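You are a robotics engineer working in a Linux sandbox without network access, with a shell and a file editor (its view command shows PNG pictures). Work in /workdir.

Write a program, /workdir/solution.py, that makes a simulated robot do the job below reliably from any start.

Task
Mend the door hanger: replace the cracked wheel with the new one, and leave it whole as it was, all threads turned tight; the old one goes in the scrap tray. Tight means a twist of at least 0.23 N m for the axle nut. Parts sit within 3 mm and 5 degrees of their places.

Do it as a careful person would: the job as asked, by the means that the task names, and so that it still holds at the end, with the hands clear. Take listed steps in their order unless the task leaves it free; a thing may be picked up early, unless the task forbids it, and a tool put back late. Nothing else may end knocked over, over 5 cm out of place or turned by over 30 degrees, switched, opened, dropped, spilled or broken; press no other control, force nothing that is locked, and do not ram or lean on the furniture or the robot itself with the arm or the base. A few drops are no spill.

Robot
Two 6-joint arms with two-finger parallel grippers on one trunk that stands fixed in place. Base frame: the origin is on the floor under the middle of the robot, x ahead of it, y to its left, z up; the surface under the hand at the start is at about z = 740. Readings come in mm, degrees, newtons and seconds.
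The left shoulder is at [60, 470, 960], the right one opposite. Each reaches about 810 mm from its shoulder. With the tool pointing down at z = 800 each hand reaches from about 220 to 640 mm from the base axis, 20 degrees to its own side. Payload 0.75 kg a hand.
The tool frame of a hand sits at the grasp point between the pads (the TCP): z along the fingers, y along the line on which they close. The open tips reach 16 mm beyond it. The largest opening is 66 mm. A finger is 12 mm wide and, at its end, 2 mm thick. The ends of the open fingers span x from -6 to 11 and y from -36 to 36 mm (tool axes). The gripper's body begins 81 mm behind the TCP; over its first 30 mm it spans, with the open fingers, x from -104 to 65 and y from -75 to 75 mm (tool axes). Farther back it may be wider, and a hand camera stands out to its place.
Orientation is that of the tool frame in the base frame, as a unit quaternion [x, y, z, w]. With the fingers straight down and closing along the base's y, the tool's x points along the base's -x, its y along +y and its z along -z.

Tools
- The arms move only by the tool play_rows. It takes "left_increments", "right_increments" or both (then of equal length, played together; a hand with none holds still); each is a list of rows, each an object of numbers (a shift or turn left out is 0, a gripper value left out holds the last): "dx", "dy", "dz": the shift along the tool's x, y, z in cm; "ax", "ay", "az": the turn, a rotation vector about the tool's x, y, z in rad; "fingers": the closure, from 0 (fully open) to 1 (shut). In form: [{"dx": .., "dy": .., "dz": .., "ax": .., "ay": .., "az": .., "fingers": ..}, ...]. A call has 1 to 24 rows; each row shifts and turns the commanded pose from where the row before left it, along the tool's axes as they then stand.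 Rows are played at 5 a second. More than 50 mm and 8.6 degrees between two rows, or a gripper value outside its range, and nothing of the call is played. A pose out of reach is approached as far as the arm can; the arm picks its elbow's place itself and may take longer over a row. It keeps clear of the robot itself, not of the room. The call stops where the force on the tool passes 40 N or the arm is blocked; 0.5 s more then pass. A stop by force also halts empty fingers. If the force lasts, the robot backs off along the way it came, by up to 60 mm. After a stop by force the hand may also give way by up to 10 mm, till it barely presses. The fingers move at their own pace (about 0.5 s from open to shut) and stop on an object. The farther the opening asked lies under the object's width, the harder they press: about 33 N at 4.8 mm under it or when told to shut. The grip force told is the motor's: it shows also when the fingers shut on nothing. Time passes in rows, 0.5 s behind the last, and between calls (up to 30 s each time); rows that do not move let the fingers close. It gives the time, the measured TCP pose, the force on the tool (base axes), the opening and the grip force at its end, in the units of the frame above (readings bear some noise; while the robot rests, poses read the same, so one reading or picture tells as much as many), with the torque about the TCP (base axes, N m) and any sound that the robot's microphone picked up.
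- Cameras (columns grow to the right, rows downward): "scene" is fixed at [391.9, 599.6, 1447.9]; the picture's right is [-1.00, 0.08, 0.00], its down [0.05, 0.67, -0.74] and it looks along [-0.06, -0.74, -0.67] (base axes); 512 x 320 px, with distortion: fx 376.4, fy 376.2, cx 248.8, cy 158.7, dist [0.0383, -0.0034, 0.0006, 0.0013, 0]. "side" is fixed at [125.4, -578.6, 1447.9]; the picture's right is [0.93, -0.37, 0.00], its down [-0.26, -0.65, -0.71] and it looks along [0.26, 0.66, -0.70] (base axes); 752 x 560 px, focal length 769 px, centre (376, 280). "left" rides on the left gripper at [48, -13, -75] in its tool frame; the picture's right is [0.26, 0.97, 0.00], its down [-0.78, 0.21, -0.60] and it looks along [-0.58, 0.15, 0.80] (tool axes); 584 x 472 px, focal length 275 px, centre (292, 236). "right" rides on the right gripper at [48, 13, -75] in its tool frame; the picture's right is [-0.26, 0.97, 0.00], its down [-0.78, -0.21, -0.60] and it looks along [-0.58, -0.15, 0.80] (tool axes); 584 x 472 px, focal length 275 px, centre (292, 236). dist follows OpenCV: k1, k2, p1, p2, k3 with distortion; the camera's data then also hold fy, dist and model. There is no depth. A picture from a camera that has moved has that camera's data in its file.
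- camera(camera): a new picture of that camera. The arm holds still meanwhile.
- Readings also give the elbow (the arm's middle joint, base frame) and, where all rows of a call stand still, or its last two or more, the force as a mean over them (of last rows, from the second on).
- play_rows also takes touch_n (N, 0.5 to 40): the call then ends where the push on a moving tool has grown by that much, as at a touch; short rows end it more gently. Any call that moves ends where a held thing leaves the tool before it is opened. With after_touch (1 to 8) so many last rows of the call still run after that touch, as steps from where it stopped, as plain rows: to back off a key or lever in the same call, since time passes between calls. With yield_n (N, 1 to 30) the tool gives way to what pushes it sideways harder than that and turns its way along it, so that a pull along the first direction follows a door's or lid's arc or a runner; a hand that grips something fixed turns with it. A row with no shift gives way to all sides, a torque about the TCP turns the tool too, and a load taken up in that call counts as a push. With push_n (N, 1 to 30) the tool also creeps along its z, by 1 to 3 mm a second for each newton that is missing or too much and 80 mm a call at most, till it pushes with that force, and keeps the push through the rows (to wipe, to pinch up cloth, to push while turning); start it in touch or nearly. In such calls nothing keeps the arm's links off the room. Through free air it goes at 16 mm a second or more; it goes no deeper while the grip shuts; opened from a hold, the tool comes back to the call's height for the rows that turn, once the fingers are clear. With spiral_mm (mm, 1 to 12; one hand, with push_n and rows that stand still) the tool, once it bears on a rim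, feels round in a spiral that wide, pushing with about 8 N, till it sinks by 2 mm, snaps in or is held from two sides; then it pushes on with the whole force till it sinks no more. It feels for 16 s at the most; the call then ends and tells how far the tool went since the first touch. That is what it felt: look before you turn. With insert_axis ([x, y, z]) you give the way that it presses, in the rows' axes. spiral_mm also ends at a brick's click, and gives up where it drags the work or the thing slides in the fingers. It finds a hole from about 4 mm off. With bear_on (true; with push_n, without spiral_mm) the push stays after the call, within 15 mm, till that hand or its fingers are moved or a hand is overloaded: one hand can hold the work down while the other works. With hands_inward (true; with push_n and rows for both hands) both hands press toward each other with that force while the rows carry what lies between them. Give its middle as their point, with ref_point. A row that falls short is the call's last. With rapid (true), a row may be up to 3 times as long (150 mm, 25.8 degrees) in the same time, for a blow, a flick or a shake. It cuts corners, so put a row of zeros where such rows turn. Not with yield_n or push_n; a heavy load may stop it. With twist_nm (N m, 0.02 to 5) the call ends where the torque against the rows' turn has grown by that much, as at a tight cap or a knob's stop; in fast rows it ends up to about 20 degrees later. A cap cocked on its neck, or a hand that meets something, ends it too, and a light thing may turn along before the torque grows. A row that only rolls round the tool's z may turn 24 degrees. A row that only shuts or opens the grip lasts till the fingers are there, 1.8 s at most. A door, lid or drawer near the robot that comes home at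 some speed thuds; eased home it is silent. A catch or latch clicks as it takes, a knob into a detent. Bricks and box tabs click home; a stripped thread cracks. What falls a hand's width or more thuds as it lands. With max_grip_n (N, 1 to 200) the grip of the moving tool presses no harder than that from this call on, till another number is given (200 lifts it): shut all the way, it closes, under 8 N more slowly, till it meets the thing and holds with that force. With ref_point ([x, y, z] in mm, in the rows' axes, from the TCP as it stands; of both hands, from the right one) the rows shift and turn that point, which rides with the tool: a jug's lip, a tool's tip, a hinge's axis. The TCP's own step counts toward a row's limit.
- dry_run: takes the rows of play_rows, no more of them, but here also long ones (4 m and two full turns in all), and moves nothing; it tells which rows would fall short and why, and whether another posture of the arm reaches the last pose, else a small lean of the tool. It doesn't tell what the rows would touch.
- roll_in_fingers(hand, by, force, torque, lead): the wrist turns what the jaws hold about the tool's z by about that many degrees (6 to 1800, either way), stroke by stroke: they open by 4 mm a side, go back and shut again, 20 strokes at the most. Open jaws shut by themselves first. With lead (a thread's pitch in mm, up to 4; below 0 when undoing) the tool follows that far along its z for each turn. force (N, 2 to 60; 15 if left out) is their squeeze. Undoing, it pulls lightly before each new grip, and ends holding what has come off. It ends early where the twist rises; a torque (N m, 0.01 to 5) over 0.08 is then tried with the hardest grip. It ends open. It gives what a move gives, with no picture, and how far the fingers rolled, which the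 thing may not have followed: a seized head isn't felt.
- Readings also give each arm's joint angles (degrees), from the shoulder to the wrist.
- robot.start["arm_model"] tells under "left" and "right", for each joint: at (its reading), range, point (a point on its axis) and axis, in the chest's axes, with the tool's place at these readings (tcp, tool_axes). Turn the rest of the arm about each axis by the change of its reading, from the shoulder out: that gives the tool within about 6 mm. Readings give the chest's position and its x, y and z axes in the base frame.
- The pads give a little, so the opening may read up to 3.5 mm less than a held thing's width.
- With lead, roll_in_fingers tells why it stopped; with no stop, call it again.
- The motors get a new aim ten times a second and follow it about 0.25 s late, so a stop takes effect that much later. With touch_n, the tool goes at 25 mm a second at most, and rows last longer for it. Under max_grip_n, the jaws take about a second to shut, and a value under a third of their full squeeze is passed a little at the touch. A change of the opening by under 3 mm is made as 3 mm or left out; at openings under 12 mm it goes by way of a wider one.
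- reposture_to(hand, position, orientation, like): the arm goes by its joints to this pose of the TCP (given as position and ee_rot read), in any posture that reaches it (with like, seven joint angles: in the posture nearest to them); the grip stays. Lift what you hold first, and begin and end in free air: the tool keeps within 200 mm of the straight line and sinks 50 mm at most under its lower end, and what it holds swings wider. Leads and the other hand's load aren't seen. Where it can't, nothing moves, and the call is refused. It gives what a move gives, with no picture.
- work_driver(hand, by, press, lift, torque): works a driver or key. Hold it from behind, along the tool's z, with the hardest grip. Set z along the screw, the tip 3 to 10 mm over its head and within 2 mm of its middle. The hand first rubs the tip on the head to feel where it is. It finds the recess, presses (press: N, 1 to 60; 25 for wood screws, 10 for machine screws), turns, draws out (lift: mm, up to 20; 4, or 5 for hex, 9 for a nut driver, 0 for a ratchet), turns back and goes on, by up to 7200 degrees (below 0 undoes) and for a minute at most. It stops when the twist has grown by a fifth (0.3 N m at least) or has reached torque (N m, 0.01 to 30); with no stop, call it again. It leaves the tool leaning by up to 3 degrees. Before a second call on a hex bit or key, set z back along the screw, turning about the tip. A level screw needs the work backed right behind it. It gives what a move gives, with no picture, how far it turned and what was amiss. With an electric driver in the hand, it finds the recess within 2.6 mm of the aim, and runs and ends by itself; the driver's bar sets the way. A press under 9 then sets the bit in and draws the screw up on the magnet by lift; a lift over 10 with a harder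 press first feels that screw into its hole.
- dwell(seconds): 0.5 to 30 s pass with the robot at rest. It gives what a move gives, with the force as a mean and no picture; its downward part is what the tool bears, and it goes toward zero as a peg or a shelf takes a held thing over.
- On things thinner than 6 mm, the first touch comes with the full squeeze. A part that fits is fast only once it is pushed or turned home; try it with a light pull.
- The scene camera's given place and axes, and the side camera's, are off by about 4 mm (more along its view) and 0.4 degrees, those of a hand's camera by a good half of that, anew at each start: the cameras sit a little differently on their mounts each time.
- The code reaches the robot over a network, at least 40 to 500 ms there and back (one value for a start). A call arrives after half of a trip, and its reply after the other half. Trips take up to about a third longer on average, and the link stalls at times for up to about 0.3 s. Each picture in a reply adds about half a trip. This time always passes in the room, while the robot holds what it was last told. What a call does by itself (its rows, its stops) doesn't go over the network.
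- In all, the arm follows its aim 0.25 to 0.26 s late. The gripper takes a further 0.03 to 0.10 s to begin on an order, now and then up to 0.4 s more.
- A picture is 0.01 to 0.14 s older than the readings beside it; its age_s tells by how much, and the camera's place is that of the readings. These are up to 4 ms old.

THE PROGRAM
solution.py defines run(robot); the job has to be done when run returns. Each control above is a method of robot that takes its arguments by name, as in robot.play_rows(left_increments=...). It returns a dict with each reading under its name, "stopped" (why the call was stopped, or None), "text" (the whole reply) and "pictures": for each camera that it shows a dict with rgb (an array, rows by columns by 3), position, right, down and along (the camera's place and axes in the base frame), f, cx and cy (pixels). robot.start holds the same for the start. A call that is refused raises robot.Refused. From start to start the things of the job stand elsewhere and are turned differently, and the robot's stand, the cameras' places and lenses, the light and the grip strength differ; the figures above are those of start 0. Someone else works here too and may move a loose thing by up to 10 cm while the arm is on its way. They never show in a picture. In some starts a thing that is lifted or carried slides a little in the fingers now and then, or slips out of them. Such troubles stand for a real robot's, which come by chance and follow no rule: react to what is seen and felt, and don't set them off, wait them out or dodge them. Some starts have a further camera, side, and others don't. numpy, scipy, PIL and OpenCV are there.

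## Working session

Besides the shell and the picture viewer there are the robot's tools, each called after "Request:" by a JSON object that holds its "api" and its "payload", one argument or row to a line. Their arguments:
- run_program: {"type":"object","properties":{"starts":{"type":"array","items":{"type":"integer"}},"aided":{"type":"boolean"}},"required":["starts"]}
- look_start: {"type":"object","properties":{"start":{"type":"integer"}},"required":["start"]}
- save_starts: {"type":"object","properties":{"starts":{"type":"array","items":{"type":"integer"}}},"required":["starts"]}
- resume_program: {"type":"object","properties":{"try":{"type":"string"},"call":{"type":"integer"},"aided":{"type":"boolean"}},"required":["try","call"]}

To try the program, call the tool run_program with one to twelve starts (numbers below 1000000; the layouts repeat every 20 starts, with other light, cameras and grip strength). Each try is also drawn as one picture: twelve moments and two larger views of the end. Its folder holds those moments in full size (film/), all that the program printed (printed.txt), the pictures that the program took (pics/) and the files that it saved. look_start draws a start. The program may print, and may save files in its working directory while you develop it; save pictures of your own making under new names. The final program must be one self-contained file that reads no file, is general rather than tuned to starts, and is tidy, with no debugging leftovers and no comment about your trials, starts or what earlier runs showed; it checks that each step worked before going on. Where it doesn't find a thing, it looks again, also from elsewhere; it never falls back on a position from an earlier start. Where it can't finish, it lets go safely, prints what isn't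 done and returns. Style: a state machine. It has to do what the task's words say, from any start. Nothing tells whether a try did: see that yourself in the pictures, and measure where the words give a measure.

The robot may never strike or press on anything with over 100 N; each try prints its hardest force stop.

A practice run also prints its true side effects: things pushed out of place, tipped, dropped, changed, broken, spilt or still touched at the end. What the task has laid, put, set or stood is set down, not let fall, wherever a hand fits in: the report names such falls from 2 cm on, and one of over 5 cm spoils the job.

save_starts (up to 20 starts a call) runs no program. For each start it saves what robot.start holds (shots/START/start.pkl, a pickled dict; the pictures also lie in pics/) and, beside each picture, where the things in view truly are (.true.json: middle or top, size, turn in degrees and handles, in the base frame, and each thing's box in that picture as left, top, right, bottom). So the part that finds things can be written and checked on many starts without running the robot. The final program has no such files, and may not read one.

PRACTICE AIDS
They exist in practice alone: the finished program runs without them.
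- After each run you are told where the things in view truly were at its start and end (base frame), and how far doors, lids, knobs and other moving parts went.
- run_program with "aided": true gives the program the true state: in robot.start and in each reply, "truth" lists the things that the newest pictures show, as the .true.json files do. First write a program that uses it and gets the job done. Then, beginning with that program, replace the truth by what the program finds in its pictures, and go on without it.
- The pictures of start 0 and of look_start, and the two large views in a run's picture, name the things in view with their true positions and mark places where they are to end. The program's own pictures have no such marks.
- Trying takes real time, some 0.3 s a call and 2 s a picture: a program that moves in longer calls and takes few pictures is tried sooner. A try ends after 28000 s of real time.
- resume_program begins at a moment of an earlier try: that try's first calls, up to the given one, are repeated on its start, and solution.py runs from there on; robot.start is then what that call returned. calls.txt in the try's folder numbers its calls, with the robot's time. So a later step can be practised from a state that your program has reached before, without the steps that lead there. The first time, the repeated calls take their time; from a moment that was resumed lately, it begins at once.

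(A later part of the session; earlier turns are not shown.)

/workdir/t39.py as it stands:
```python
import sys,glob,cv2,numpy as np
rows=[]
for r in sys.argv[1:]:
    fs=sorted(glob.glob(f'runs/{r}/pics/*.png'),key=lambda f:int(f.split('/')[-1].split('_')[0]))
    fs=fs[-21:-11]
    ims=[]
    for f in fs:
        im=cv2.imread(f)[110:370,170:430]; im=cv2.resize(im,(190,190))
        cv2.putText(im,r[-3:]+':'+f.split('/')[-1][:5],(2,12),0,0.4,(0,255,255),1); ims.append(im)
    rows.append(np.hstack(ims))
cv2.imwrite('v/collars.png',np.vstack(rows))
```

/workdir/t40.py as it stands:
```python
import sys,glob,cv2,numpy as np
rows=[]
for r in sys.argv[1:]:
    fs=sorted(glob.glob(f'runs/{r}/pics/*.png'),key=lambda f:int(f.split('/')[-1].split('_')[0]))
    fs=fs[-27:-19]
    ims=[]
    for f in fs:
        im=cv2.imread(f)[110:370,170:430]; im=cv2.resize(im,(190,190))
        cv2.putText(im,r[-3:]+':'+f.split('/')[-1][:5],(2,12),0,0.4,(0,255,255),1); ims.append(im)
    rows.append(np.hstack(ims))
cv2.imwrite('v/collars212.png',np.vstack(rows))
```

View /workdir/v/collars212.png

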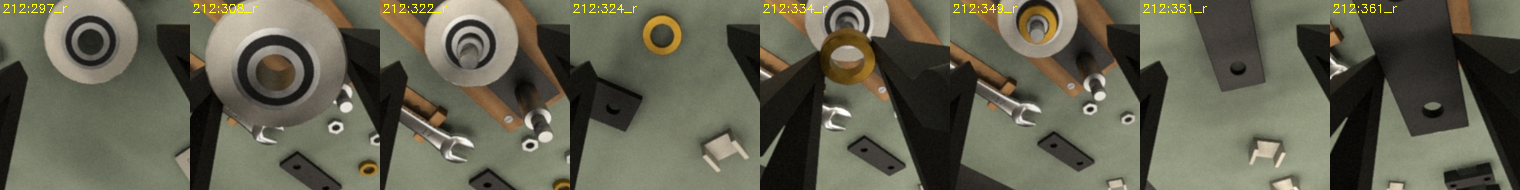

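Request:
{"api": "run_program", "payload": {
  "starts": [220,221,222,223,224,225,226,227,228,229],
  "aided": false
}}

```text
start 220: the program ran to its end; ended at 1329 s after 621 calls; force stops 0; side effects: none; picture: runs/039_start220/film.png
truly, at the start (base frame, mm): new wheel middle [397.0, -204.0, 751.0], turned 19.0 degrees; brass collar middle [470.0, -145.0, 809.0], turned -90.0 degrees; cheek plate middle [470.0, -177.0, 818.0], turned -90.0 degrees; axle nut middle [470.0, -145.0, 826.0], turned -90.0 degrees; axle nut middle [470.0, -209.0, 826.0], turned -90.0 degrees; cracked wheel middle [470.0, -145.0, 794.0], turned -90.0 degrees; scrap top [355.0, 138.0, 744.0], turned -96.0 degrees; scrap tray middle [355.0, 138.0, 754.0], turned -96.0 degrees; star knob middle [340.0, 249.0, 754.0], turned 0.0 degrees; brass liner middle [420.0, 259.0, 762.0], turned 0.0 degrees; thumb nut middle [267.0, 242.0, 749.0], turned 0.0 degrees; combination spanner middle [283.0, -180.0, 757.0], turned -88.0 degrees; hanger strap middle [470.0, -93.0, 801.0], turned -90.0 degrees; drill bushing middle [480.0, 259.0, 763.0], turned 0.0 degrees; spanner rest middle [283.0, -180.0, 747.0], turned -88.0 degrees; brass liner middle [420.0, 321.0, 762.0], turned 0.0 degrees
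truly, at the end (base frame, mm): new wheel middle [468.0, -145.0, 794.0], turned 13.0 degrees; brass collar middle [468.0, -145.0, 809.0], turned -95.0 degrees; cheek plate middle [468.0, -177.0, 818.0], turned -91.0 degrees; axle nut middle [469.0, -145.0, 826.0], turned 73.0 degrees; axle nut middle [468.0, -209.0, 826.0], turned 75.0 degrees; cracked wheel middle [357.0, 136.0, 755.0], turned -96.0 degrees; scrap top [355.0, 139.0, 744.0], turned -96.0 degrees; star knob middle [340.0, 329.0, 754.0], turned 0.0 degrees; keeper bar middle [305.0, 445.0, 751.0], turned -78.0 degrees; thick washer middle [270.0, 365.0, 744.0], turned 0.0 degrees; thick washer middle [270.0, 305.0, 744.0], turned 0.0 degrees; nylon liner middle [348.0, -470.0, 748.0], turned -115.0 degrees; brass liner middle [420.0, 321.0, 762.0], turned 0.0 degrees; star knob middle [340.0, 249.0, 754.0], turned 0.0 degrees; thumb nut middle [267.0, 242.0, 749.0], turned 0.0 degrees; brass liner middle [420.0, 259.0, 762.0], turned 0.0 degrees
Setback in pick: stopped in row 6 (right hand): the held thing left the tool; the commanded pose is now the measured one
Setback in pick: stopped in row 8 (right hand): the held thing left the tool; the commanded pose is now the measured one
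Setback in pick: the fingers did not close on the axle nut
Setback in screw: stopped in row 6 (right hand): the held thing left the tool; the commanded pose is now the measured one
Setback in screw: stopped in row 6 (right hand): the held thing left the tool; the commanded pose is now the measured one
Setback in screw: stopped in row 5 (right hand): the held thing left the tool; the commanded pose is now the measured one
The hanger is mended. Twists: the axle nut 0.39 N m and the post's nut 0.34 N m.

start 221: the program ran to its end; ended at 1174 s after 505 calls; force stops 0; side effects: none; picture: runs/039_start221/film.png
truly, at the start (base frame, mm): new wheel middle [310.0, -262.0, 751.0], turned -91.0 degrees; brass collar middle [470.0, -45.0, 809.0], turned -90.0 degrees; cheek plate middle [470.0, -77.0, 818.0], turned -90.0 degrees; axle nut middle [470.0, -45.0, 826.0], turned -90.0 degrees; axle nut middle [470.0, -109.0, 826.0], turned -90.0 degrees; cracked wheel middle [470.0, -45.0, 794.0], turned -90.0 degrees; scrap top [326.0, 188.0, 744.0], turned -117.0 degrees; combination spanner middle [354.0, -53.0, 757.0], turned -87.0 degrees; spanner rest middle [354.0, -53.0, 747.0], turned -87.0 degrees; scrap tray middle [326.0, 188.0, 754.0], turned -117.0 degrees; hanger strap middle [470.0, 7.0, 801.0], turned -90.0 degrees; nylon liner middle [348.0, -370.0, 748.0], turned -115.0 degrees; star knob middle [340.0, 349.0, 754.0], turned 0.0 degrees; thumb nut middle [267.0, 342.0, 749.0], turned 0.0 degrees; brass liner middle [420.0, 359.0, 762.0], turned 0.0 degrees; bolt guide middle [480.0, -360.0, 751.0], turned -84.0 degrees
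truly, at the end (base frame, mm): new wheel middle [469.0, -45.0, 794.0], turned 139.0 degrees; brass collar middle [469.0, -45.0, 809.0], turned 79.0 degrees; cheek plate middle [469.0, -77.0, 818.0], turned -91.0 degrees; axle nut middle [469.0, -45.0, 826.0], turned 75.0 degrees; axle nut middle [468.0, -109.0, 826.0], turned 134.0 degrees; cracked wheel middle [327.0, 188.0, 755.0], turned 165.0 degrees; scrap top [329.0, 187.0, 744.0], turned -117.0 degrees; star knob middle [340.0, 349.0, 754.0], turned 0.0 degrees; thumb nut middle [267.0, 342.0, 749.0], turned 0.0 degrees; thick washer middle [270.0, 405.0, 744.0], turned 0.0 degrees; brass liner middle [420.0, 359.0, 762.0], turned 0.0 degrees; nylon liner middle [348.0, -370.0, 748.0], turned -115.0 degrees; rubber buffer middle [290.0, -470.0, 749.0], turned 0.0 degrees; nylon liner middle [360.0, -445.0, 748.0], turned -75.0 degrees; drill bushing middle [480.0, 359.0, 763.0], turned 0.0 degrees; bolt guide middle [480.0, -360.0, 751.0], turned -84.0 degrees
The hanger is mended. Twists: the axle nut 0.42 N m and the post's nut 0.41 N m.

start 222: the program ran to its end; ended at 1140 s after 520 calls; force stops 1, the hardest at 40 N; side effects: none; picture: runs/039_start222/film.png
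truly, at the start (base frame, mm): new wheel middle [418.0, -280.0, 751.0], turned -167.0 degrees; cheek plate middle [470.0, -77.0, 818.0], turned -90.0 degrees; axle nut middle [470.0, -45.0, 826.0], turned -90.0 degrees; axle nut middle [470.0, -109.0, 826.0], turned -90.0 degrees; cracked wheel middle [470.0, -45.0, 794.0], turned -90.0 degrees; scrap top [358.0, 241.0, 744.0], turned -79.0 degrees; combination spanner middle [315.0, -94.0, 757.0], turned -109.0 degrees; spanner rest middle [315.0, -94.0, 747.0], turned -109.0 degrees; hanger strap middle [470.0, 7.0, 801.0], turned -90.0 degrees; scrap tray middle [358.0, 241.0, 754.0], turned -79.0 degrees; nylon liner middle [348.0, -370.0, 748.0], turned -115.0 degrees; star knob middle [340.0, 349.0, 754.0], turned 0.0 degrees; thumb nut middle [267.0, 342.0, 749.0], turned 0.0 degrees; bolt guide middle [480.0, -360.0, 751.0], turned -84.0 degrees; brass liner middle [420.0, 359.0, 762.0], turned 0.0 degrees; leaflet middle [670.0, -143.0, 873.0], turned -93.0 degrees
truly, at the end (base frame, mm): new wheel middle [469.0, -44.0, 794.0], turned -128.0 degrees; cheek plate middle [468.0, -76.0, 818.0], turned -91.0 degrees; axle nut middle [469.0, -44.0, 826.0], turned 16.0 degrees; axle nut middle [468.0, -108.0, 826.0], turned 77.0 degrees; cracked wheel middle [359.0, 239.0, 755.0], turned -63.0 degrees; scrap top [358.0, 241.0, 744.0], turned -79.0 degrees; star knob middle [340.0, 349.0, 754.0], turned 0.0 degrees; thumb nut middle [267.0, 342.0, 749.0], turned 0.0 degrees; nylon liner middle [348.0, -370.0, 748.0], turned -115.0 degrees; brass liner middle [420.0, 359.0, 762.0], turned 0.0 degrees; rubber buffer middle [290.0, -470.0, 749.0], turned 0.0 degrees; nylon liner middle [360.0, -445.0, 748.0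], turned -75.0 degrees; thick washer middle [270.0, 465.0, 744.0], turned 0.0 degrees; scrap tray middle [358.0, 241.0, 754.0], turned -79.0 degrees; drill bushing middle [480.0, 359.0, 763.0], turned 0.0 degrees; keeper bar middle [305.0, 545.0, 751.0], turned -78.0 degrees
Setback in carry: stopped in row 3 (left hand): the force on the tool passed its limit at 40 N (the readings are from after the stop); the commanded pose is now the measured one
The hanger is mended. Twists: the axle nut 0.40 N m and the post's nut 0.43 N m.

start 223: the program ran to its end; ended at 1194 s after 544 calls; force stops 0; side effects: none; picture: runs/039_start223/film.png
truly, at the start (base frame, mm): new wheel middle [416.0, -343.0, 751.0], turned -125.0 degrees; cheek plate middle [520.0, -127.0, 818.0], turned -90.0 degrees; axle nut middle [520.0, -95.0, 826.0], turned -90.0 degrees; axle nut middle [520.0, -159.0, 826.0], turned -90.0 degrees; cracked wheel middle [520.0, -95.0, 794.0], turned -90.0 degrees; scrap top [334.0, 152.0, 744.0], turned -71.0 degrees; combination spanner middle [417.0, -112.0, 757.0], turned -64.0 degrees; spanner rest middle [416.0, -113.0, 747.0], turned -64.0 degrees; scrap tray middle [334.0, 152.0, 754.0], turned -71.0 degrees; hanger strap middle [520.0, -43.0, 801.0], turned -90.0 degrees; nylon liner middle [398.0, -420.0, 748.0], turned -115.0 degrees; thumb nut middle [317.0, 292.0, 749.0], turned 0.0 degrees; bolt guide middle [530.0, -410.0, 751.0], turned -84.0 degrees; star knob middle [390.0, 299.0, 754.0], turned 0.0 degrees; nylon liner middle [410.0, -495.0, 748.0], turned -75.0 degrees; brass liner middle [470.0, 309.0, 762.0], turned 0.0 degrees
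truly, at the end (base frame, mm): new wheel middle [521.0, -94.0, 794.0], turned 169.0 degrees; cheek plate middle [521.0, -127.0, 818.0], turned -90.0 degrees; axle nut middle [521.0, -95.0, 826.0], turned 137.0 degrees; axle nut middle [522.0, -159.0, 826.0], turned 76.0 degrees; cracked wheel middle [335.0, 146.0, 755.0], turned -81.0 degrees; scrap top [336.0, 143.0, 744.0], turned -71.0 degrees; star knob middle [390.0, 379.0, 754.0], turned 0.0 degrees; thick washer middle [320.0, 355.0, 744.0], turned 0.0 degrees; thick washer middle [320.0, 415.0, 744.0], turned 0.0 degrees; thumb nut middle [317.0, 292.0, 749.0], turned 0.0 degrees; star knob middle [390.0, 299.0, 754.0], turned 0.0 degrees; nylon liner middle [398.0, -420.0, 748.0], turned -115.0 degrees; keeper bar middle [355.0, 495.0, 751.0], turned -78.0 degrees; brass liner middle [470.0, 371.0, 762.0], turned 0.0 degrees; rubber buffer middle [340.0, -520.0, 749.0], turned 0.0 degrees; brass liner middle [470.0, 309.0, 762.0], turned 0.0 degrees
Setback in fit: the cheek plate sticks above its seat
The hanger is mended. Twists: the axle nut 0.46 N m and the post's nut 0.44 N m.

start 224: the program ran to its end; ended at 1174 s after 556 calls; force stops 0; side effects: none; picture: runs/039_start224/film.png
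truly, at the start (base frame, mm): new wheel middle [575.0, 32.0, 751.0], turned 74.0 degrees; cheek plate middle [470.0, -77.0, 818.0], turned -90.0 degrees; axle nut middle [470.0, -45.0, 826.0], turned -90.0 degrees; axle nut middle [470.0, -109.0, 826.0], turned -90.0 degrees; cracked wheel middle [470.0, -45.0, 794.0], turned -90.0 degrees; scrap top [354.0, 218.0, 744.0], turned -66.0 degrees; combination spanner middle [341.0, -79.0, 757.0], turned -80.0 degrees; spanner rest middle [341.0, -79.0, 747.0], turned -80.0 degrees; hanger strap middle [470.0, 7.0, 801.0], turned -90.0 degrees; scrap tray middle [354.0, 218.0, 754.0], turned -66.0 degrees; nylon liner middle [348.0, -370.0, 748.0], turned -115.0 degrees; bolt guide middle [480.0, -360.0, 751.0], turned -84.0 degrees; star knob middle [340.0, 349.0, 754.0], turned 0.0 degrees; thumb nut middle [267.0, 342.0, 749.0], turned 0.0 degrees; brass liner middle [420.0, 359.0, 762.0], turned 0.0 degrees; drill bushing middle [480.0, 359.0, 763.0], turned 0.0 degrees
truly, at the end (base frame, mm): new wheel middle [469.0, -45.0, 794.0], turned 92.0 degrees; cheek plate middle [469.0, -77.0, 818.0], turned -90.0 degrees; axle nut middle [470.0, -45.0, 826.0], turned -164.0 degrees; axle nut middle [469.0, -109.0, 826.0], turned 13.0 degrees; cracked wheel middle [357.0, 216.0, 755.0], turned -165.0 degrees; scrap top [357.0, 217.0, 744.0], turned -66.0 degrees; star knob middle [340.0, 349.0, 754.0], turned 0.0 degrees; star knob middle [340.0, 429.0, 754.0], turned 0.0 degrees; thumb nut middle [267.0, 342.0, 749.0], turned 0.0 degrees; thick washer middle [270.0, 405.0, 744.0], turned 0.0 degrees; nylon liner middle [348.0, -370.0, 748.0], turned -115.0 degrees; brass liner middle [420.0, 359.0, 762.0],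 turned 0.0 degrees; brass liner middle [420.0, 421.0, 762.0], turned 0.0 degrees; rubber buffer middle [290.0, -470.0, 749.0], turned 0.0 degrees; thick washer middle [270.0, 465.0, 744.0], turned 0.0 degrees; nylon liner middle [360.0, -445.0, 748.0], turned -75.0 degrees
Setback in carry: there is no place for the collar
The hanger is mended. Twists: the axle nut 0.41 N m and the post's nut 0.47 N m.

start 225: the program ran to its end; ended at 1130 s after 573 calls; force stops 0; side effects: none; picture: runs/039_start225/film.png
truly, at the start (base frame, mm): new wheel middle [560.0, -69.0, 751.0], turned -178.0 degrees; cheek plate middle [470.0, -77.0, 818.0], turned -90.0 degrees; axle nut middle [470.0, -45.0, 826.0], turned -90.0 degrees; axle nut middle [470.0, -109.0, 826.0], turned -90.0 degrees; cracked wheel middle [470.0, -45.0, 794.0], turned -90.0 degrees; scrap top [356.0, 138.0, 744.0], turned -114.0 degrees; scrap tray middle [356.0, 138.0, 754.0], turned -114.0 degrees; hanger strap middle [470.0, 7.0, 801.0], turned -90.0 degrees; combination spanner middle [314.0, -70.0, 757.0], turned -90.0 degrees; spanner rest middle [314.0, -70.0, 747.0], turned -90.0 degrees; star knob middle [340.0, 349.0, 754.0], turned 0.0 degrees; thumb nut middle [267.0, 342.0, 749.0], turned 0.0 degrees; brass liner middle [420.0, 359.0, 762.0], turned 0.0 degrees; stop pin middle [540.0, 359.0, 772.0], turned 0.0 degrees; thick washer middle [270.0, 405.0, 744.0], turned 0.0 degrees; brass liner middle [420.0, 421.0, 762.0], turned 0.0 degrees
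truly, at the end (base frame, mm): new wheel middle [470.0, -45.0, 794.0], turned 170.0 degrees; cheek plate middle [470.0, -77.0, 818.0], turned -90.0 degrees; axle nut middle [470.0, -44.0, 826.0], turned 7.0 degrees; axle nut middle [470.0, -108.0, 826.0], turned 135.0 degrees; cracked wheel middle [356.0, 138.0, 755.0], turned -96.0 degrees; scrap top [356.0, 138.0, 744.0], turned -114.0 degrees; star knob middle [340.0, 349.0, 754.0], turned 0.0 degrees; star knob middle [340.0, 429.0, 754.0], turned 0.0 degrees; thumb nut middle [267.0, 342.0, 749.0], turned 0.0 degrees; thick washer middle [270.0, 405.0, 744.0], turned 0.0 degrees; nylon liner middle [348.0, -370.0, 748.0], turned -115.0 degrees; brass liner middle [420.0, 359.0, 762.0], turned 0.0 degrees; rubber buffer middle [290.0, -470.0, 749.0], turned 0.0 degrees; brass liner middle [420.0, 421.0, 762.0], turned 0.0 degrees; thick washer middle [270.0, 465.0, 744.0], turned 0.0 degrees; nylon liner middle [360.0, -445.0, 748.0], turned -75.0 degrees
The hanger is mended. Twists: the axle nut 0.32 N m and the post's nut 0.33 N m.

start 226: the program ran to its end; ended at 1313 s after 590 calls; force stops 0; side effects: none; picture: runs/039_start226/film.png
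truly, at the start (base frame, mm): new wheel middle [322.0, -224.0, 751.0], turned 172.0 degrees; brass collar middle [470.0, -45.0, 809.0], turned -90.0 degrees; cheek plate middle [470.0, -77.0, 818.0], turned -90.0 degrees; axle nut middle [470.0, -45.0, 826.0], turned -90.0 degrees; axle nut middle [470.0, -109.0, 826.0], turned -90.0 degrees; cracked wheel middle [470.0, -45.0, 794.0], turned -90.0 degrees; scrap top [369.0, 194.0, 744.0], turned -99.0 degrees; scrap tray middle [369.0, 194.0, 754.0], turned -99.0 degrees; hanger strap middle [470.0, 7.0, 801.0], turned -90.0 degrees; combination spanner middle [356.0, -43.0, 757.0], turned -60.0 degrees; spanner rest middle [356.0, -43.0, 747.0], turned -60.0 degrees; slide bar middle [335.0, -615.0, 748.0], turned -85.0 degrees; star knob middle [340.0, 349.0, 754.0], turned 0.0 degrees; thumb nut middle [267.0, 342.0, 749.0], turned 0.0 degrees; brass liner middle [420.0, 359.0, 762.0], turned 0.0 degrees; drill bushing middle [480.0, 359.0, 763.0], turned 0.0 degrees
truly, at the end (base frame, mm): new wheel middle [469.0, -45.0, 794.0], turned 24.0 degrees; brass collar middle [469.0, -46.0, 809.0], turned -85.0 degrees; cheek plate middle [468.0, -77.0, 818.0], turned -91.0 degrees; axle nut middle [469.0, -45.0, 826.0], turned -164.0 degrees; axle nut middle [469.0, -109.0, 826.0], turned 14.0 degrees; cracked wheel middle [372.0, 191.0, 755.0], turned -90.0 degrees; scrap top [370.0, 193.0, 744.0], turned -99.0 degrees; star knob middle [340.0, 349.0, 754.0], turned 0.0 degrees; star knob middle [340.0, 429.0, 754.0], turned 0.0 degrees; thumb nut middle [267.0, 342.0, 749.0], turned 0.0 degrees; thick washer middle [270.0, 405.0, 744.0], turned 0.0 degrees; brass liner middle [420.0, 359.0, 762.0], turned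 0.0 degrees; brass liner middle [420.0, 421.0, 762.0], turned 0.0 degrees; nylon liner middle [348.0, -370.0, 748.0], turned -115.0 degrees; rubber buffer middle [290.0, -470.0, 749.0], turned 0.0 degrees; thick washer middle [270.0, 465.0, 744.0], turned 0.0 degrees
The hanger is mended. Twists: the axle nut 0.34 N m and the post's nut 0.36 N m.

start 227: the program ran to its end; ended at 1194 s after 517 calls; force stops 0; side effects: none; picture: runs/039_start227/film.png
truly, at the start (base frame, mm): new wheel middle [400.0, -324.0, 751.0], turned -95.0 degrees; cheek plate middle [470.0, -177.0, 818.0], turned -90.0 degrees; axle nut middle [470.0, -145.0, 826.0], turned -90.0 degrees; axle nut middle [470.0, -209.0, 826.0], turned -90.0 degrees; cracked wheel middle [470.0, -145.0, 794.0], turned -90.0 degrees; scrap top [338.0, 113.0, 744.0], turned -107.0 degrees; scrap tray middle [338.0, 113.0, 754.0], turned -107.0 degrees; star knob middle [340.0, 249.0, 754.0], turned 0.0 degrees; brass liner middle [420.0, 259.0, 762.0], turned 0.0 degrees; thumb nut middle [267.0, 242.0, 749.0], turned 0.0 degrees; drill bushing middle [480.0, 259.0, 763.0], turned 0.0 degrees; brass liner middle [420.0, 321.0, 762.0], turned 0.0 degrees; combination spanner middle [360.0, -154.0, 757.0], turned -71.0 degrees; star knob middle [340.0, 329.0, 754.0], turned 0.0 degrees; thick washer middle [270.0, 305.0, 744.0], turned 0.0 degrees; stop pin middle [540.0, 259.0, 772.0], turned 0.0 degrees
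truly, at the end (base frame, mm): new wheel middle [471.0, -145.0, 794.0], turned -89.0 degrees; brass collar middle [471.0, -145.0, 809.0], turned -86.0 degrees; cheek plate middle [471.0, -176.0, 818.0], turned -90.0 degrees; axle nut middle [471.0, -145.0, 826.0], turned 75.0 degrees; axle nut middle [471.0, -209.0, 826.0], turned 75.0 degrees; cracked wheel middle [339.0, 113.0, 755.0], turned -107.0 degrees; scrap top [338.0, 113.0, 744.0], turned -107.0 degrees; star knob middle [340.0, 329.0, 754.0], turned 0.0 degrees; keeper bar middle [305.0, 445.0, 751.0], turned -78.0 degrees; thick washer middle [270.0, 365.0, 744.0], turned 0.0 degrees; thick washer middle [270.0, 305.0, 744.0], turned 0.0 degrees; brass liner middle [420.0, 321.0, 762.0], turned 0.0 degrees; star knob middle [340.0, 249.0, 754.0], turned 0.0 degrees; nylon liner middle [348.0, -470.0, 748.0], turned -115.0 degrees; thumb nut middle [267.0, 242.0, 749.0], turned 0.0 degrees; brass liner middle [420.0, 259.0, 762.0], turned 0.0 degrees
The hanger is mended. Twists: the axle nut 0.46 N m and the post's nut 0.40 N m.

start 228: the program ran to its end; ended at 1012 s after 486 calls; force stops 0; side effects: none; picture: runs/039_start228/film.png
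truly, at the start (base frame, mm): new wheel middle [460.0, -281.0, 751.0], turned 172.0 degrees; cheek plate middle [520.0, -127.0, 818.0], turned -90.0 degrees; axle nut middle [520.0, -95.0, 826.0], turned -90.0 degrees; axle nut middle [520.0, -159.0, 826.0], turned -90.0 degrees; cracked wheel middle [520.0, -95.0, 794.0], turned -90.0 degrees; scrap top [345.0, 119.0, 744.0], turned -87.0 degrees; combination spanner middle [355.0, -134.0, 757.0], turned -72.0 degrees; spanner rest middle [355.0, -134.0, 747.0], turned -72.0 degrees; scrap tray middle [345.0, 119.0, 754.0], turned -87.0 degrees; hanger strap middle [520.0, -43.0, 801.0], turned -90.0 degrees; thumb nut middle [317.0, 292.0, 749.0], turned 0.0 degrees; star knob middle [390.0, 299.0, 754.0], turned 0.0 degrees; nylon liner middle [398.0, -420.0, 748.0], turned -115.0 degrees; brass liner middle [470.0, 309.0, 762.0], turned 0.0 degrees; bolt guide middle [530.0, -410.0, 751.0], turned -84.0 degrees; drill bushing middle [530.0, 309.0, 763.0], turned 0.0 degrees
truly, at the end (base frame, mm): new wheel middle [520.0, -94.0, 794.0], turned -90.0 degrees; brass collar middle [521.0, -94.0, 809.0], turned -82.0 degrees; cheek plate middle [521.0, -127.0, 818.0], turned -90.0 degrees; axle nut middle [520.0, -95.0, 826.0], turned -162.0 degrees; axle nut middle [520.0, -159.0, 826.0], turned 75.0 degrees; cracked wheel middle [341.0, 121.0, 755.0], turned -120.0 degrees; scrap top [341.0, 121.0, 744.0], turned -88.0 degrees; star knob middle [390.0, 379.0, 754.0], turned 0.0 degrees; thick washer middle [320.0, 355.0, 744.0], turned 0.0 degrees; thick washer middle [320.0, 415.0, 744.0], turned 0.0 degrees; thumb nut middle [317.0, 292.0, 749.0], turned 0.0 degrees; star knob middle [390.0, 299.0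, 754.0], turned 0.0 degrees; nylon liner middle [398.0, -420.0, 748.0], turned -115.0 degrees; keeper bar middle [355.0, 495.0, 751.0], turned -78.0 degrees; brass liner middle [470.0, 371.0, 762.0], turned 0.0 degrees; rubber buffer middle [340.0, -520.0, 749.0], turned 0.0 degrees
The hanger is mended. Twists: the axle nut 0.41 N m and the post's nut 0.49 N m.

start 229: the program ran to its end; ended at 1073 s after 538 calls; force stops 0; side effects: none; picture: runs/039_start229/film.png
truly, at the start (base frame, mm): new wheel middle [501.0, -270.0, 751.0], turned 102.0 degrees; cheek plate middle [520.0, -127.0, 818.0], turned -90.0 degrees; axle nut middle [520.0, -95.0, 826.0], turned -90.0 degrees; axle nut middle [520.0, -159.0, 826.0], turned -90.0 degrees; cracked wheel middle [520.0, -95.0, 794.0], turned -90.0 degrees; scrap top [331.0, 118.0, 744.0], turned -95.0 degrees; scrap tray middle [331.0, 118.0, 754.0], turned -95.0 degrees; combination spanner middle [351.0, -87.0, 757.0], turned -115.0 degrees; spanner rest middle [351.0, -87.0, 747.0], turned -115.0 degrees; thumb nut middle [317.0, 292.0, 749.0], turned 0.0 degrees; star knob middle [390.0, 299.0, 754.0], turned 0.0 degrees; hanger strap middle [520.0, -43.0, 801.0], turned -90.0 degrees; thick washer middle [320.0, 355.0, 744.0], turned 0.0 degrees; drill bushing middle [530.0, 309.0, 763.0], turned 0.0 degrees; star knob middle [390.0, 379.0, 754.0], turned 0.0 degrees; nylon liner middle [398.0, -420.0, 748.0], turned -115.0 degrees
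truly, at the end (base frame, mm): new wheel middle [520.0, -94.0, 794.0], turned 86.0 degrees; brass collar middle [519.0, -94.0, 809.0], turned -70.0 degrees; cheek plate middle [519.0, -127.0, 818.0], turned -91.0 degrees; axle nut middle [519.0, -95.0, 826.0], turned -106.0 degrees; axle nut middle [519.0, -159.0, 826.0], turned 15.0 degrees; cracked wheel middle [329.0, 120.0, 755.0], turned -106.0 degrees; scrap top [328.0, 119.0, 744.0], turned -96.0 degrees; star knob middle [390.0, 379.0, 754.0], turned 0.0 degrees; thick washer middle [320.0, 355.0, 744.0], turned 0.0 degrees; thick washer middle [320.0, 415.0, 744.0], turned 0.0 degrees; thumb nut middle [317.0, 292.0, 749.0], turned 0.0 degrees; star knob middle [390.0, 299.0, 754.0], turned 0.0 degrees; nylon liner middle [398.0, -420.0, 748.0], turned -115.0 degrees; keeper bar middle [355.0, 495.0, 751.0], turned -78.0 degrees; brass liner middle [470.0, 371.0, 762.0], turned 0.0 degrees; rubber buffer middle [340.0, -520.0, 749.0], turned 0.0 degrees
The hanger is mended. Twists: the axle nut 0.39 N m and the post's nut 0.40 N m.
```

```bash
cd /workdir && sed 's/fs\[-21:-11\]/fs[-22:-12]/' t39.py > t40.py && python3 t40.py 039_start222 039_start223 039_start224 039_start225 && cat > t41.py <<'E'
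import sys,glob,cv2,numpy as np
for r in sys.argv[1:]:
    fs=sorted(glob.glob(f'runs/{r}/pics/*.png'),key=lambda f:int(f.split('/')[-1].split('_')[0]))
    fs=[f for f in fs if 'left' in f or 'right' in f][8:]
    ims=[]
    for f in fs:
        im=cv2.resize(cv2.imread(f),(190,154),interpolation=cv2.INTER_AREA)
        cv2.putText(im,f.split('/')[-1][:5],(2,12),0,0.4,(0,255,255),1); ims.append(im)
    ims+=[ims[0]*0]*(-len(ims)%10)
    cv2.imwrite(f'v/all{r[-3:]}.png',np.vstack([np.hstack(ims[i:i+10]) for i in range(0,len(ims),10)]))
E
python3 t41.py 039_start220 039_start222; grep -v -E ' (play_rows|camera)$' runs/039_start22[02]/calls.txt | cut -c1-170 | head -20; grep -n -A4 'def torque' solution.py; grep -n -E 'open\(|truth|pickle|imwrite|imread|np\.load|np\.save' solution.py; cmp solution.py runs/039_start229/solution.py && echo same; grep -n '#' solution.py | cut -c1-150
```

```text
776:    def torques(self, q, force=None, torque=None):
777-        """What the motors give beyond the arm's weight: friction, and the load on the tool."""
778-        T, J = self.chain.forward(q)
779-        wrist = J[:3] + np.cross(J[3:].T, -self.chain.hand_length * T[:3, 2]).T
780-        if force is None:
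--
880:    def torque(self):
881-        """How hard the hand twists what it holds."""
882-        return abs(self.torques(self.joints)[5])
883-
884-    # ---- moving
same
13:# ---------------------------------------------------------------- geometry
103:# ---------------------------------------------------------------- shapes
105:# Each material's rough colour in the light and in the shade, and how far its brightness and hue may stray.
275:# The world's frame lies on the bench under the axle, with y along the strap. A loose part's frame lies in its middle.
334:# ---------------------------------------------------------------- seeing
336:OFF_BENCH = 500.0  # the floor's height where nothing can lie
413:        # Steel may look lighter or darker than anything, and so may one face of a part beside another.
561:        # An edge counts the less, the more its faces are foreshortened.
628:        # Each guess slides along its ray, from some height, until it stands on the floor.
647:# One finger in the tool's frame, y counted from half the opening: three edges that its camera sees, and two hulls.
680:# ---------------------------------------------------------------- an arm
690:GIVE = np.radians([0.35, 0.48, 0.3, 0.7, 0.38, 2.0])  # how far each joint trails its aim, per N m
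692:STIFFER = np.array([0, 0.85, 0.5, 0, 0, 0])  # the share of the give that is gone when the tool is pressed down
694:STILL = np.radians([0.03, 0.08, 0.08, 0.04, 0.04, 0.15])  # smaller joint steps are not worth a full push
757:    # ---- readings
791:    # ---- where the arm truly is
884:    # ---- moving
977:    # ---- its camera
998:# ---------------------------------------------------------------- the bench and the parts
1002:# A finger's section at four places: z, its span in x, and its inner and outer face counted from half the opening.
1004:STAND_FRONT, STAND_TOP = 205.0, 845.0  # the robot's own stand, in the base frame
1005:PAD = 3.3  # the middle of the fingertips along the tool's x
1077:        # Unknown things are taken to be low, but beyond the block they may rise steeply.
1152:# ---------------------------------------------------------------- the job
1154:TIGHT = 0.23  # N m
1159:SLIP = 11.0  # degrees by which a nut lags the fingers for each millimetre that it forces them apart
1184:    # ---- what is believed
1234:    # ---- looking
1316:    # ---- getting about
1341:            # A held part may slide down in the fingers on the way.
1364:    # ---- planning
1471:    # ---- states
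1550:                # Small parts are easily mistaken, so a poor match counts only where no better one turns up.
1603:        # The tips bear on the rim of a narrow bore; into a wide one they only dip, or they would wedge.
1625:            # The hand's own shadow can make each place look taken once the hand is over it.
```

View /workdir/v/collars.png

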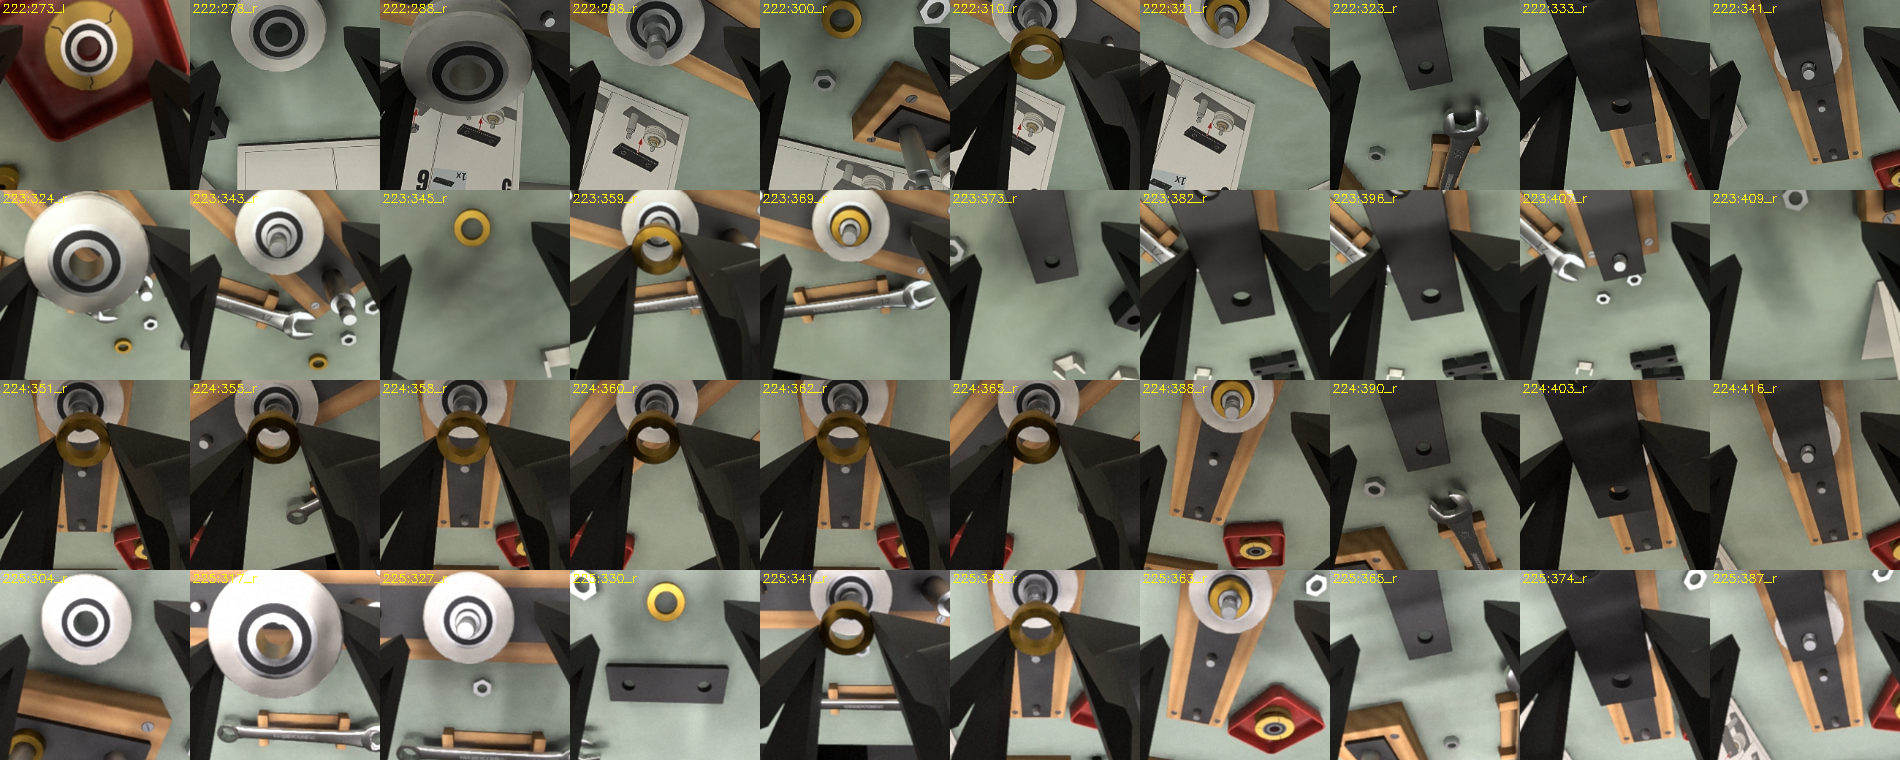

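View /workdir/v/all220.png

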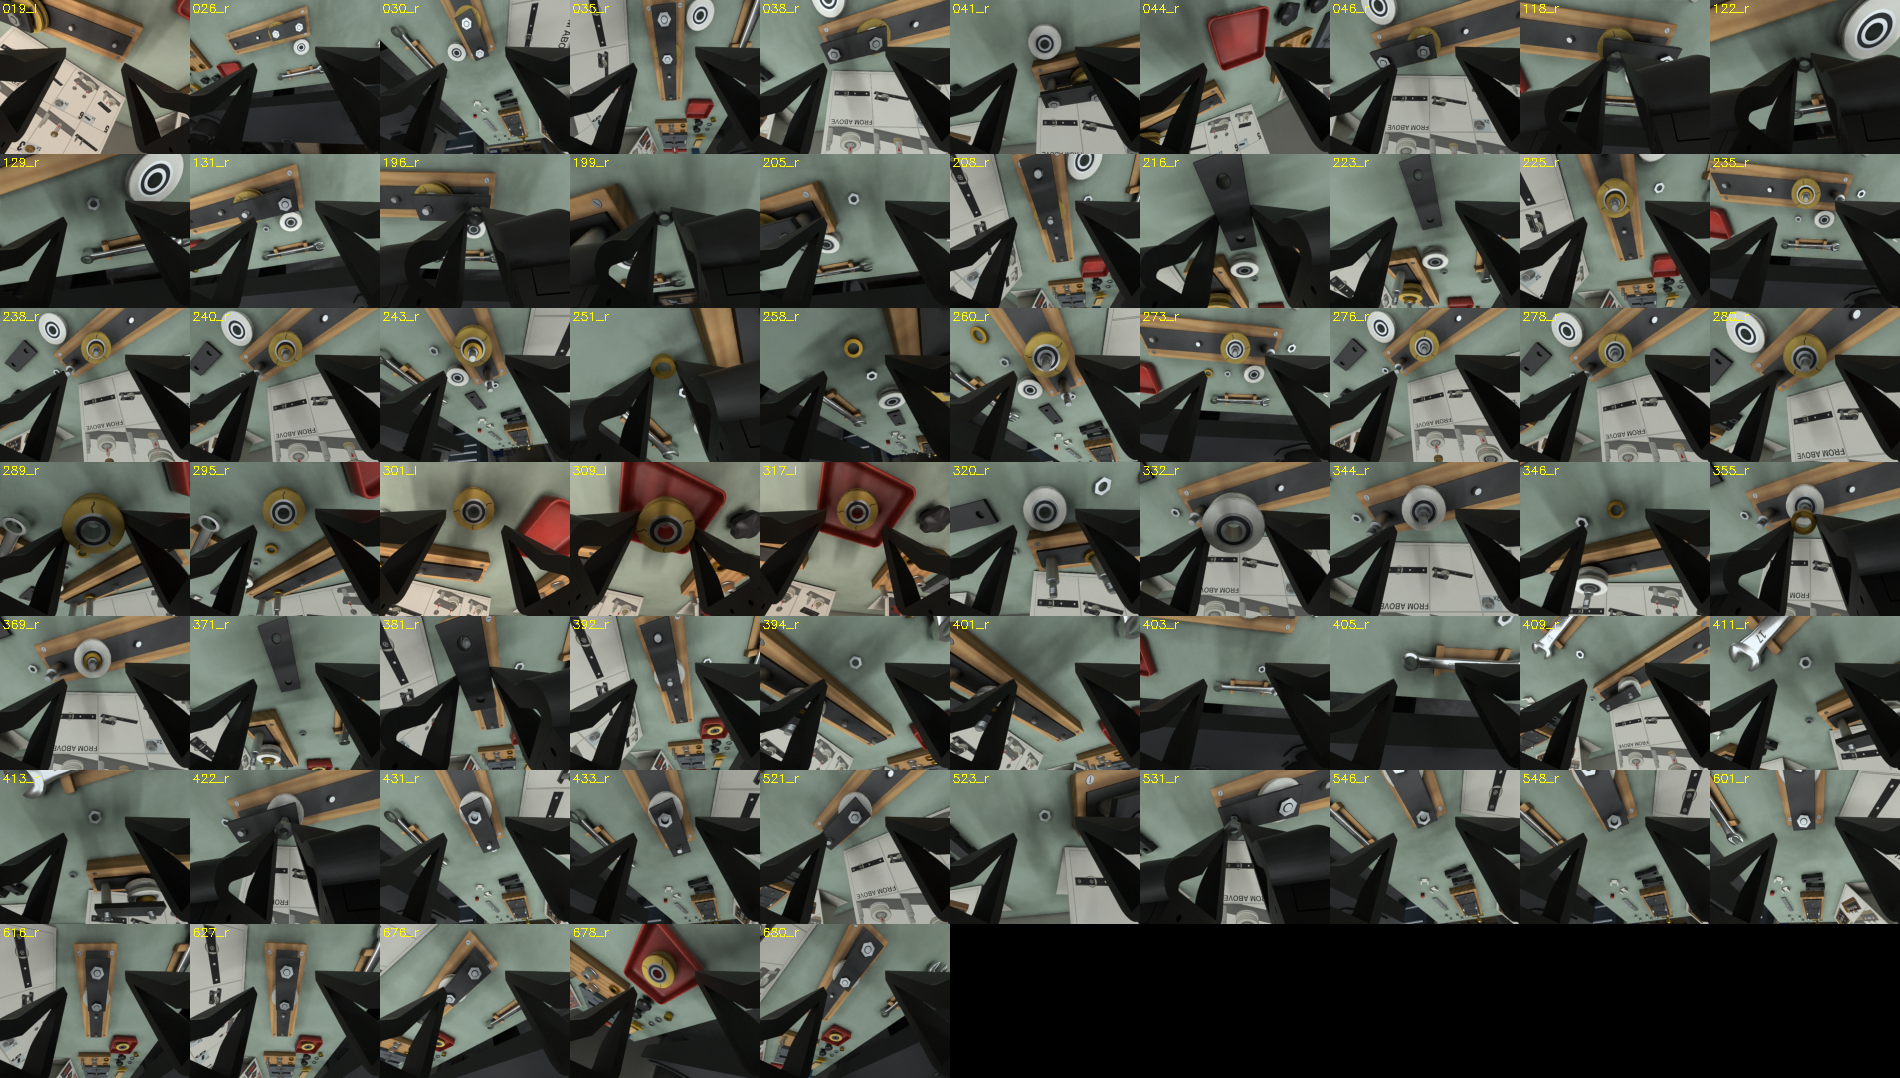

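View /workdir/v/all222.png

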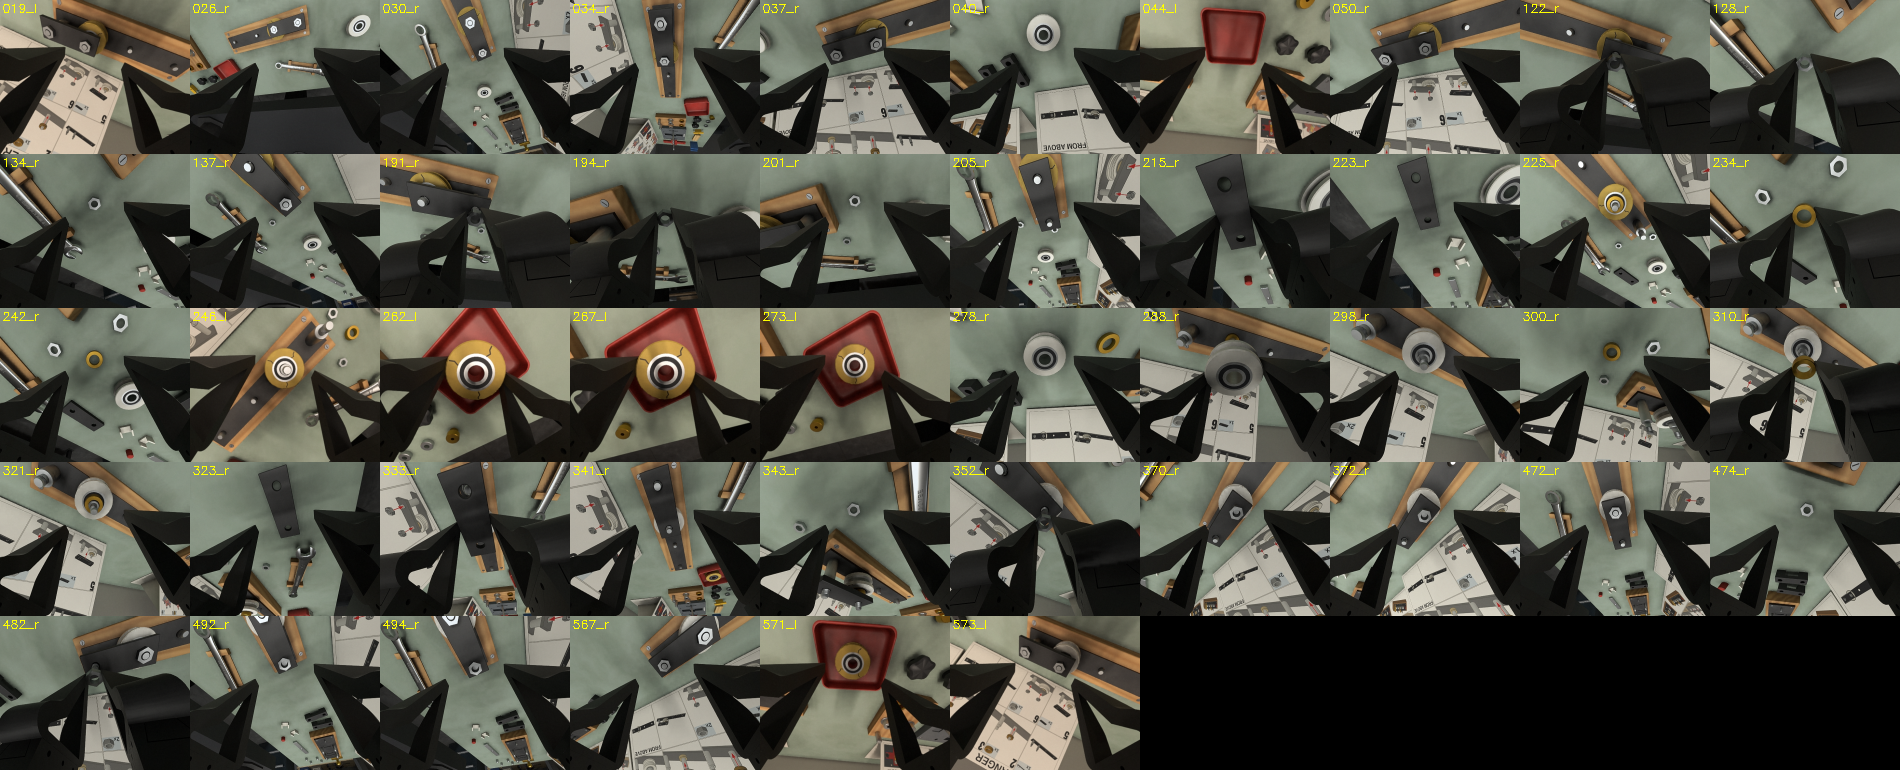

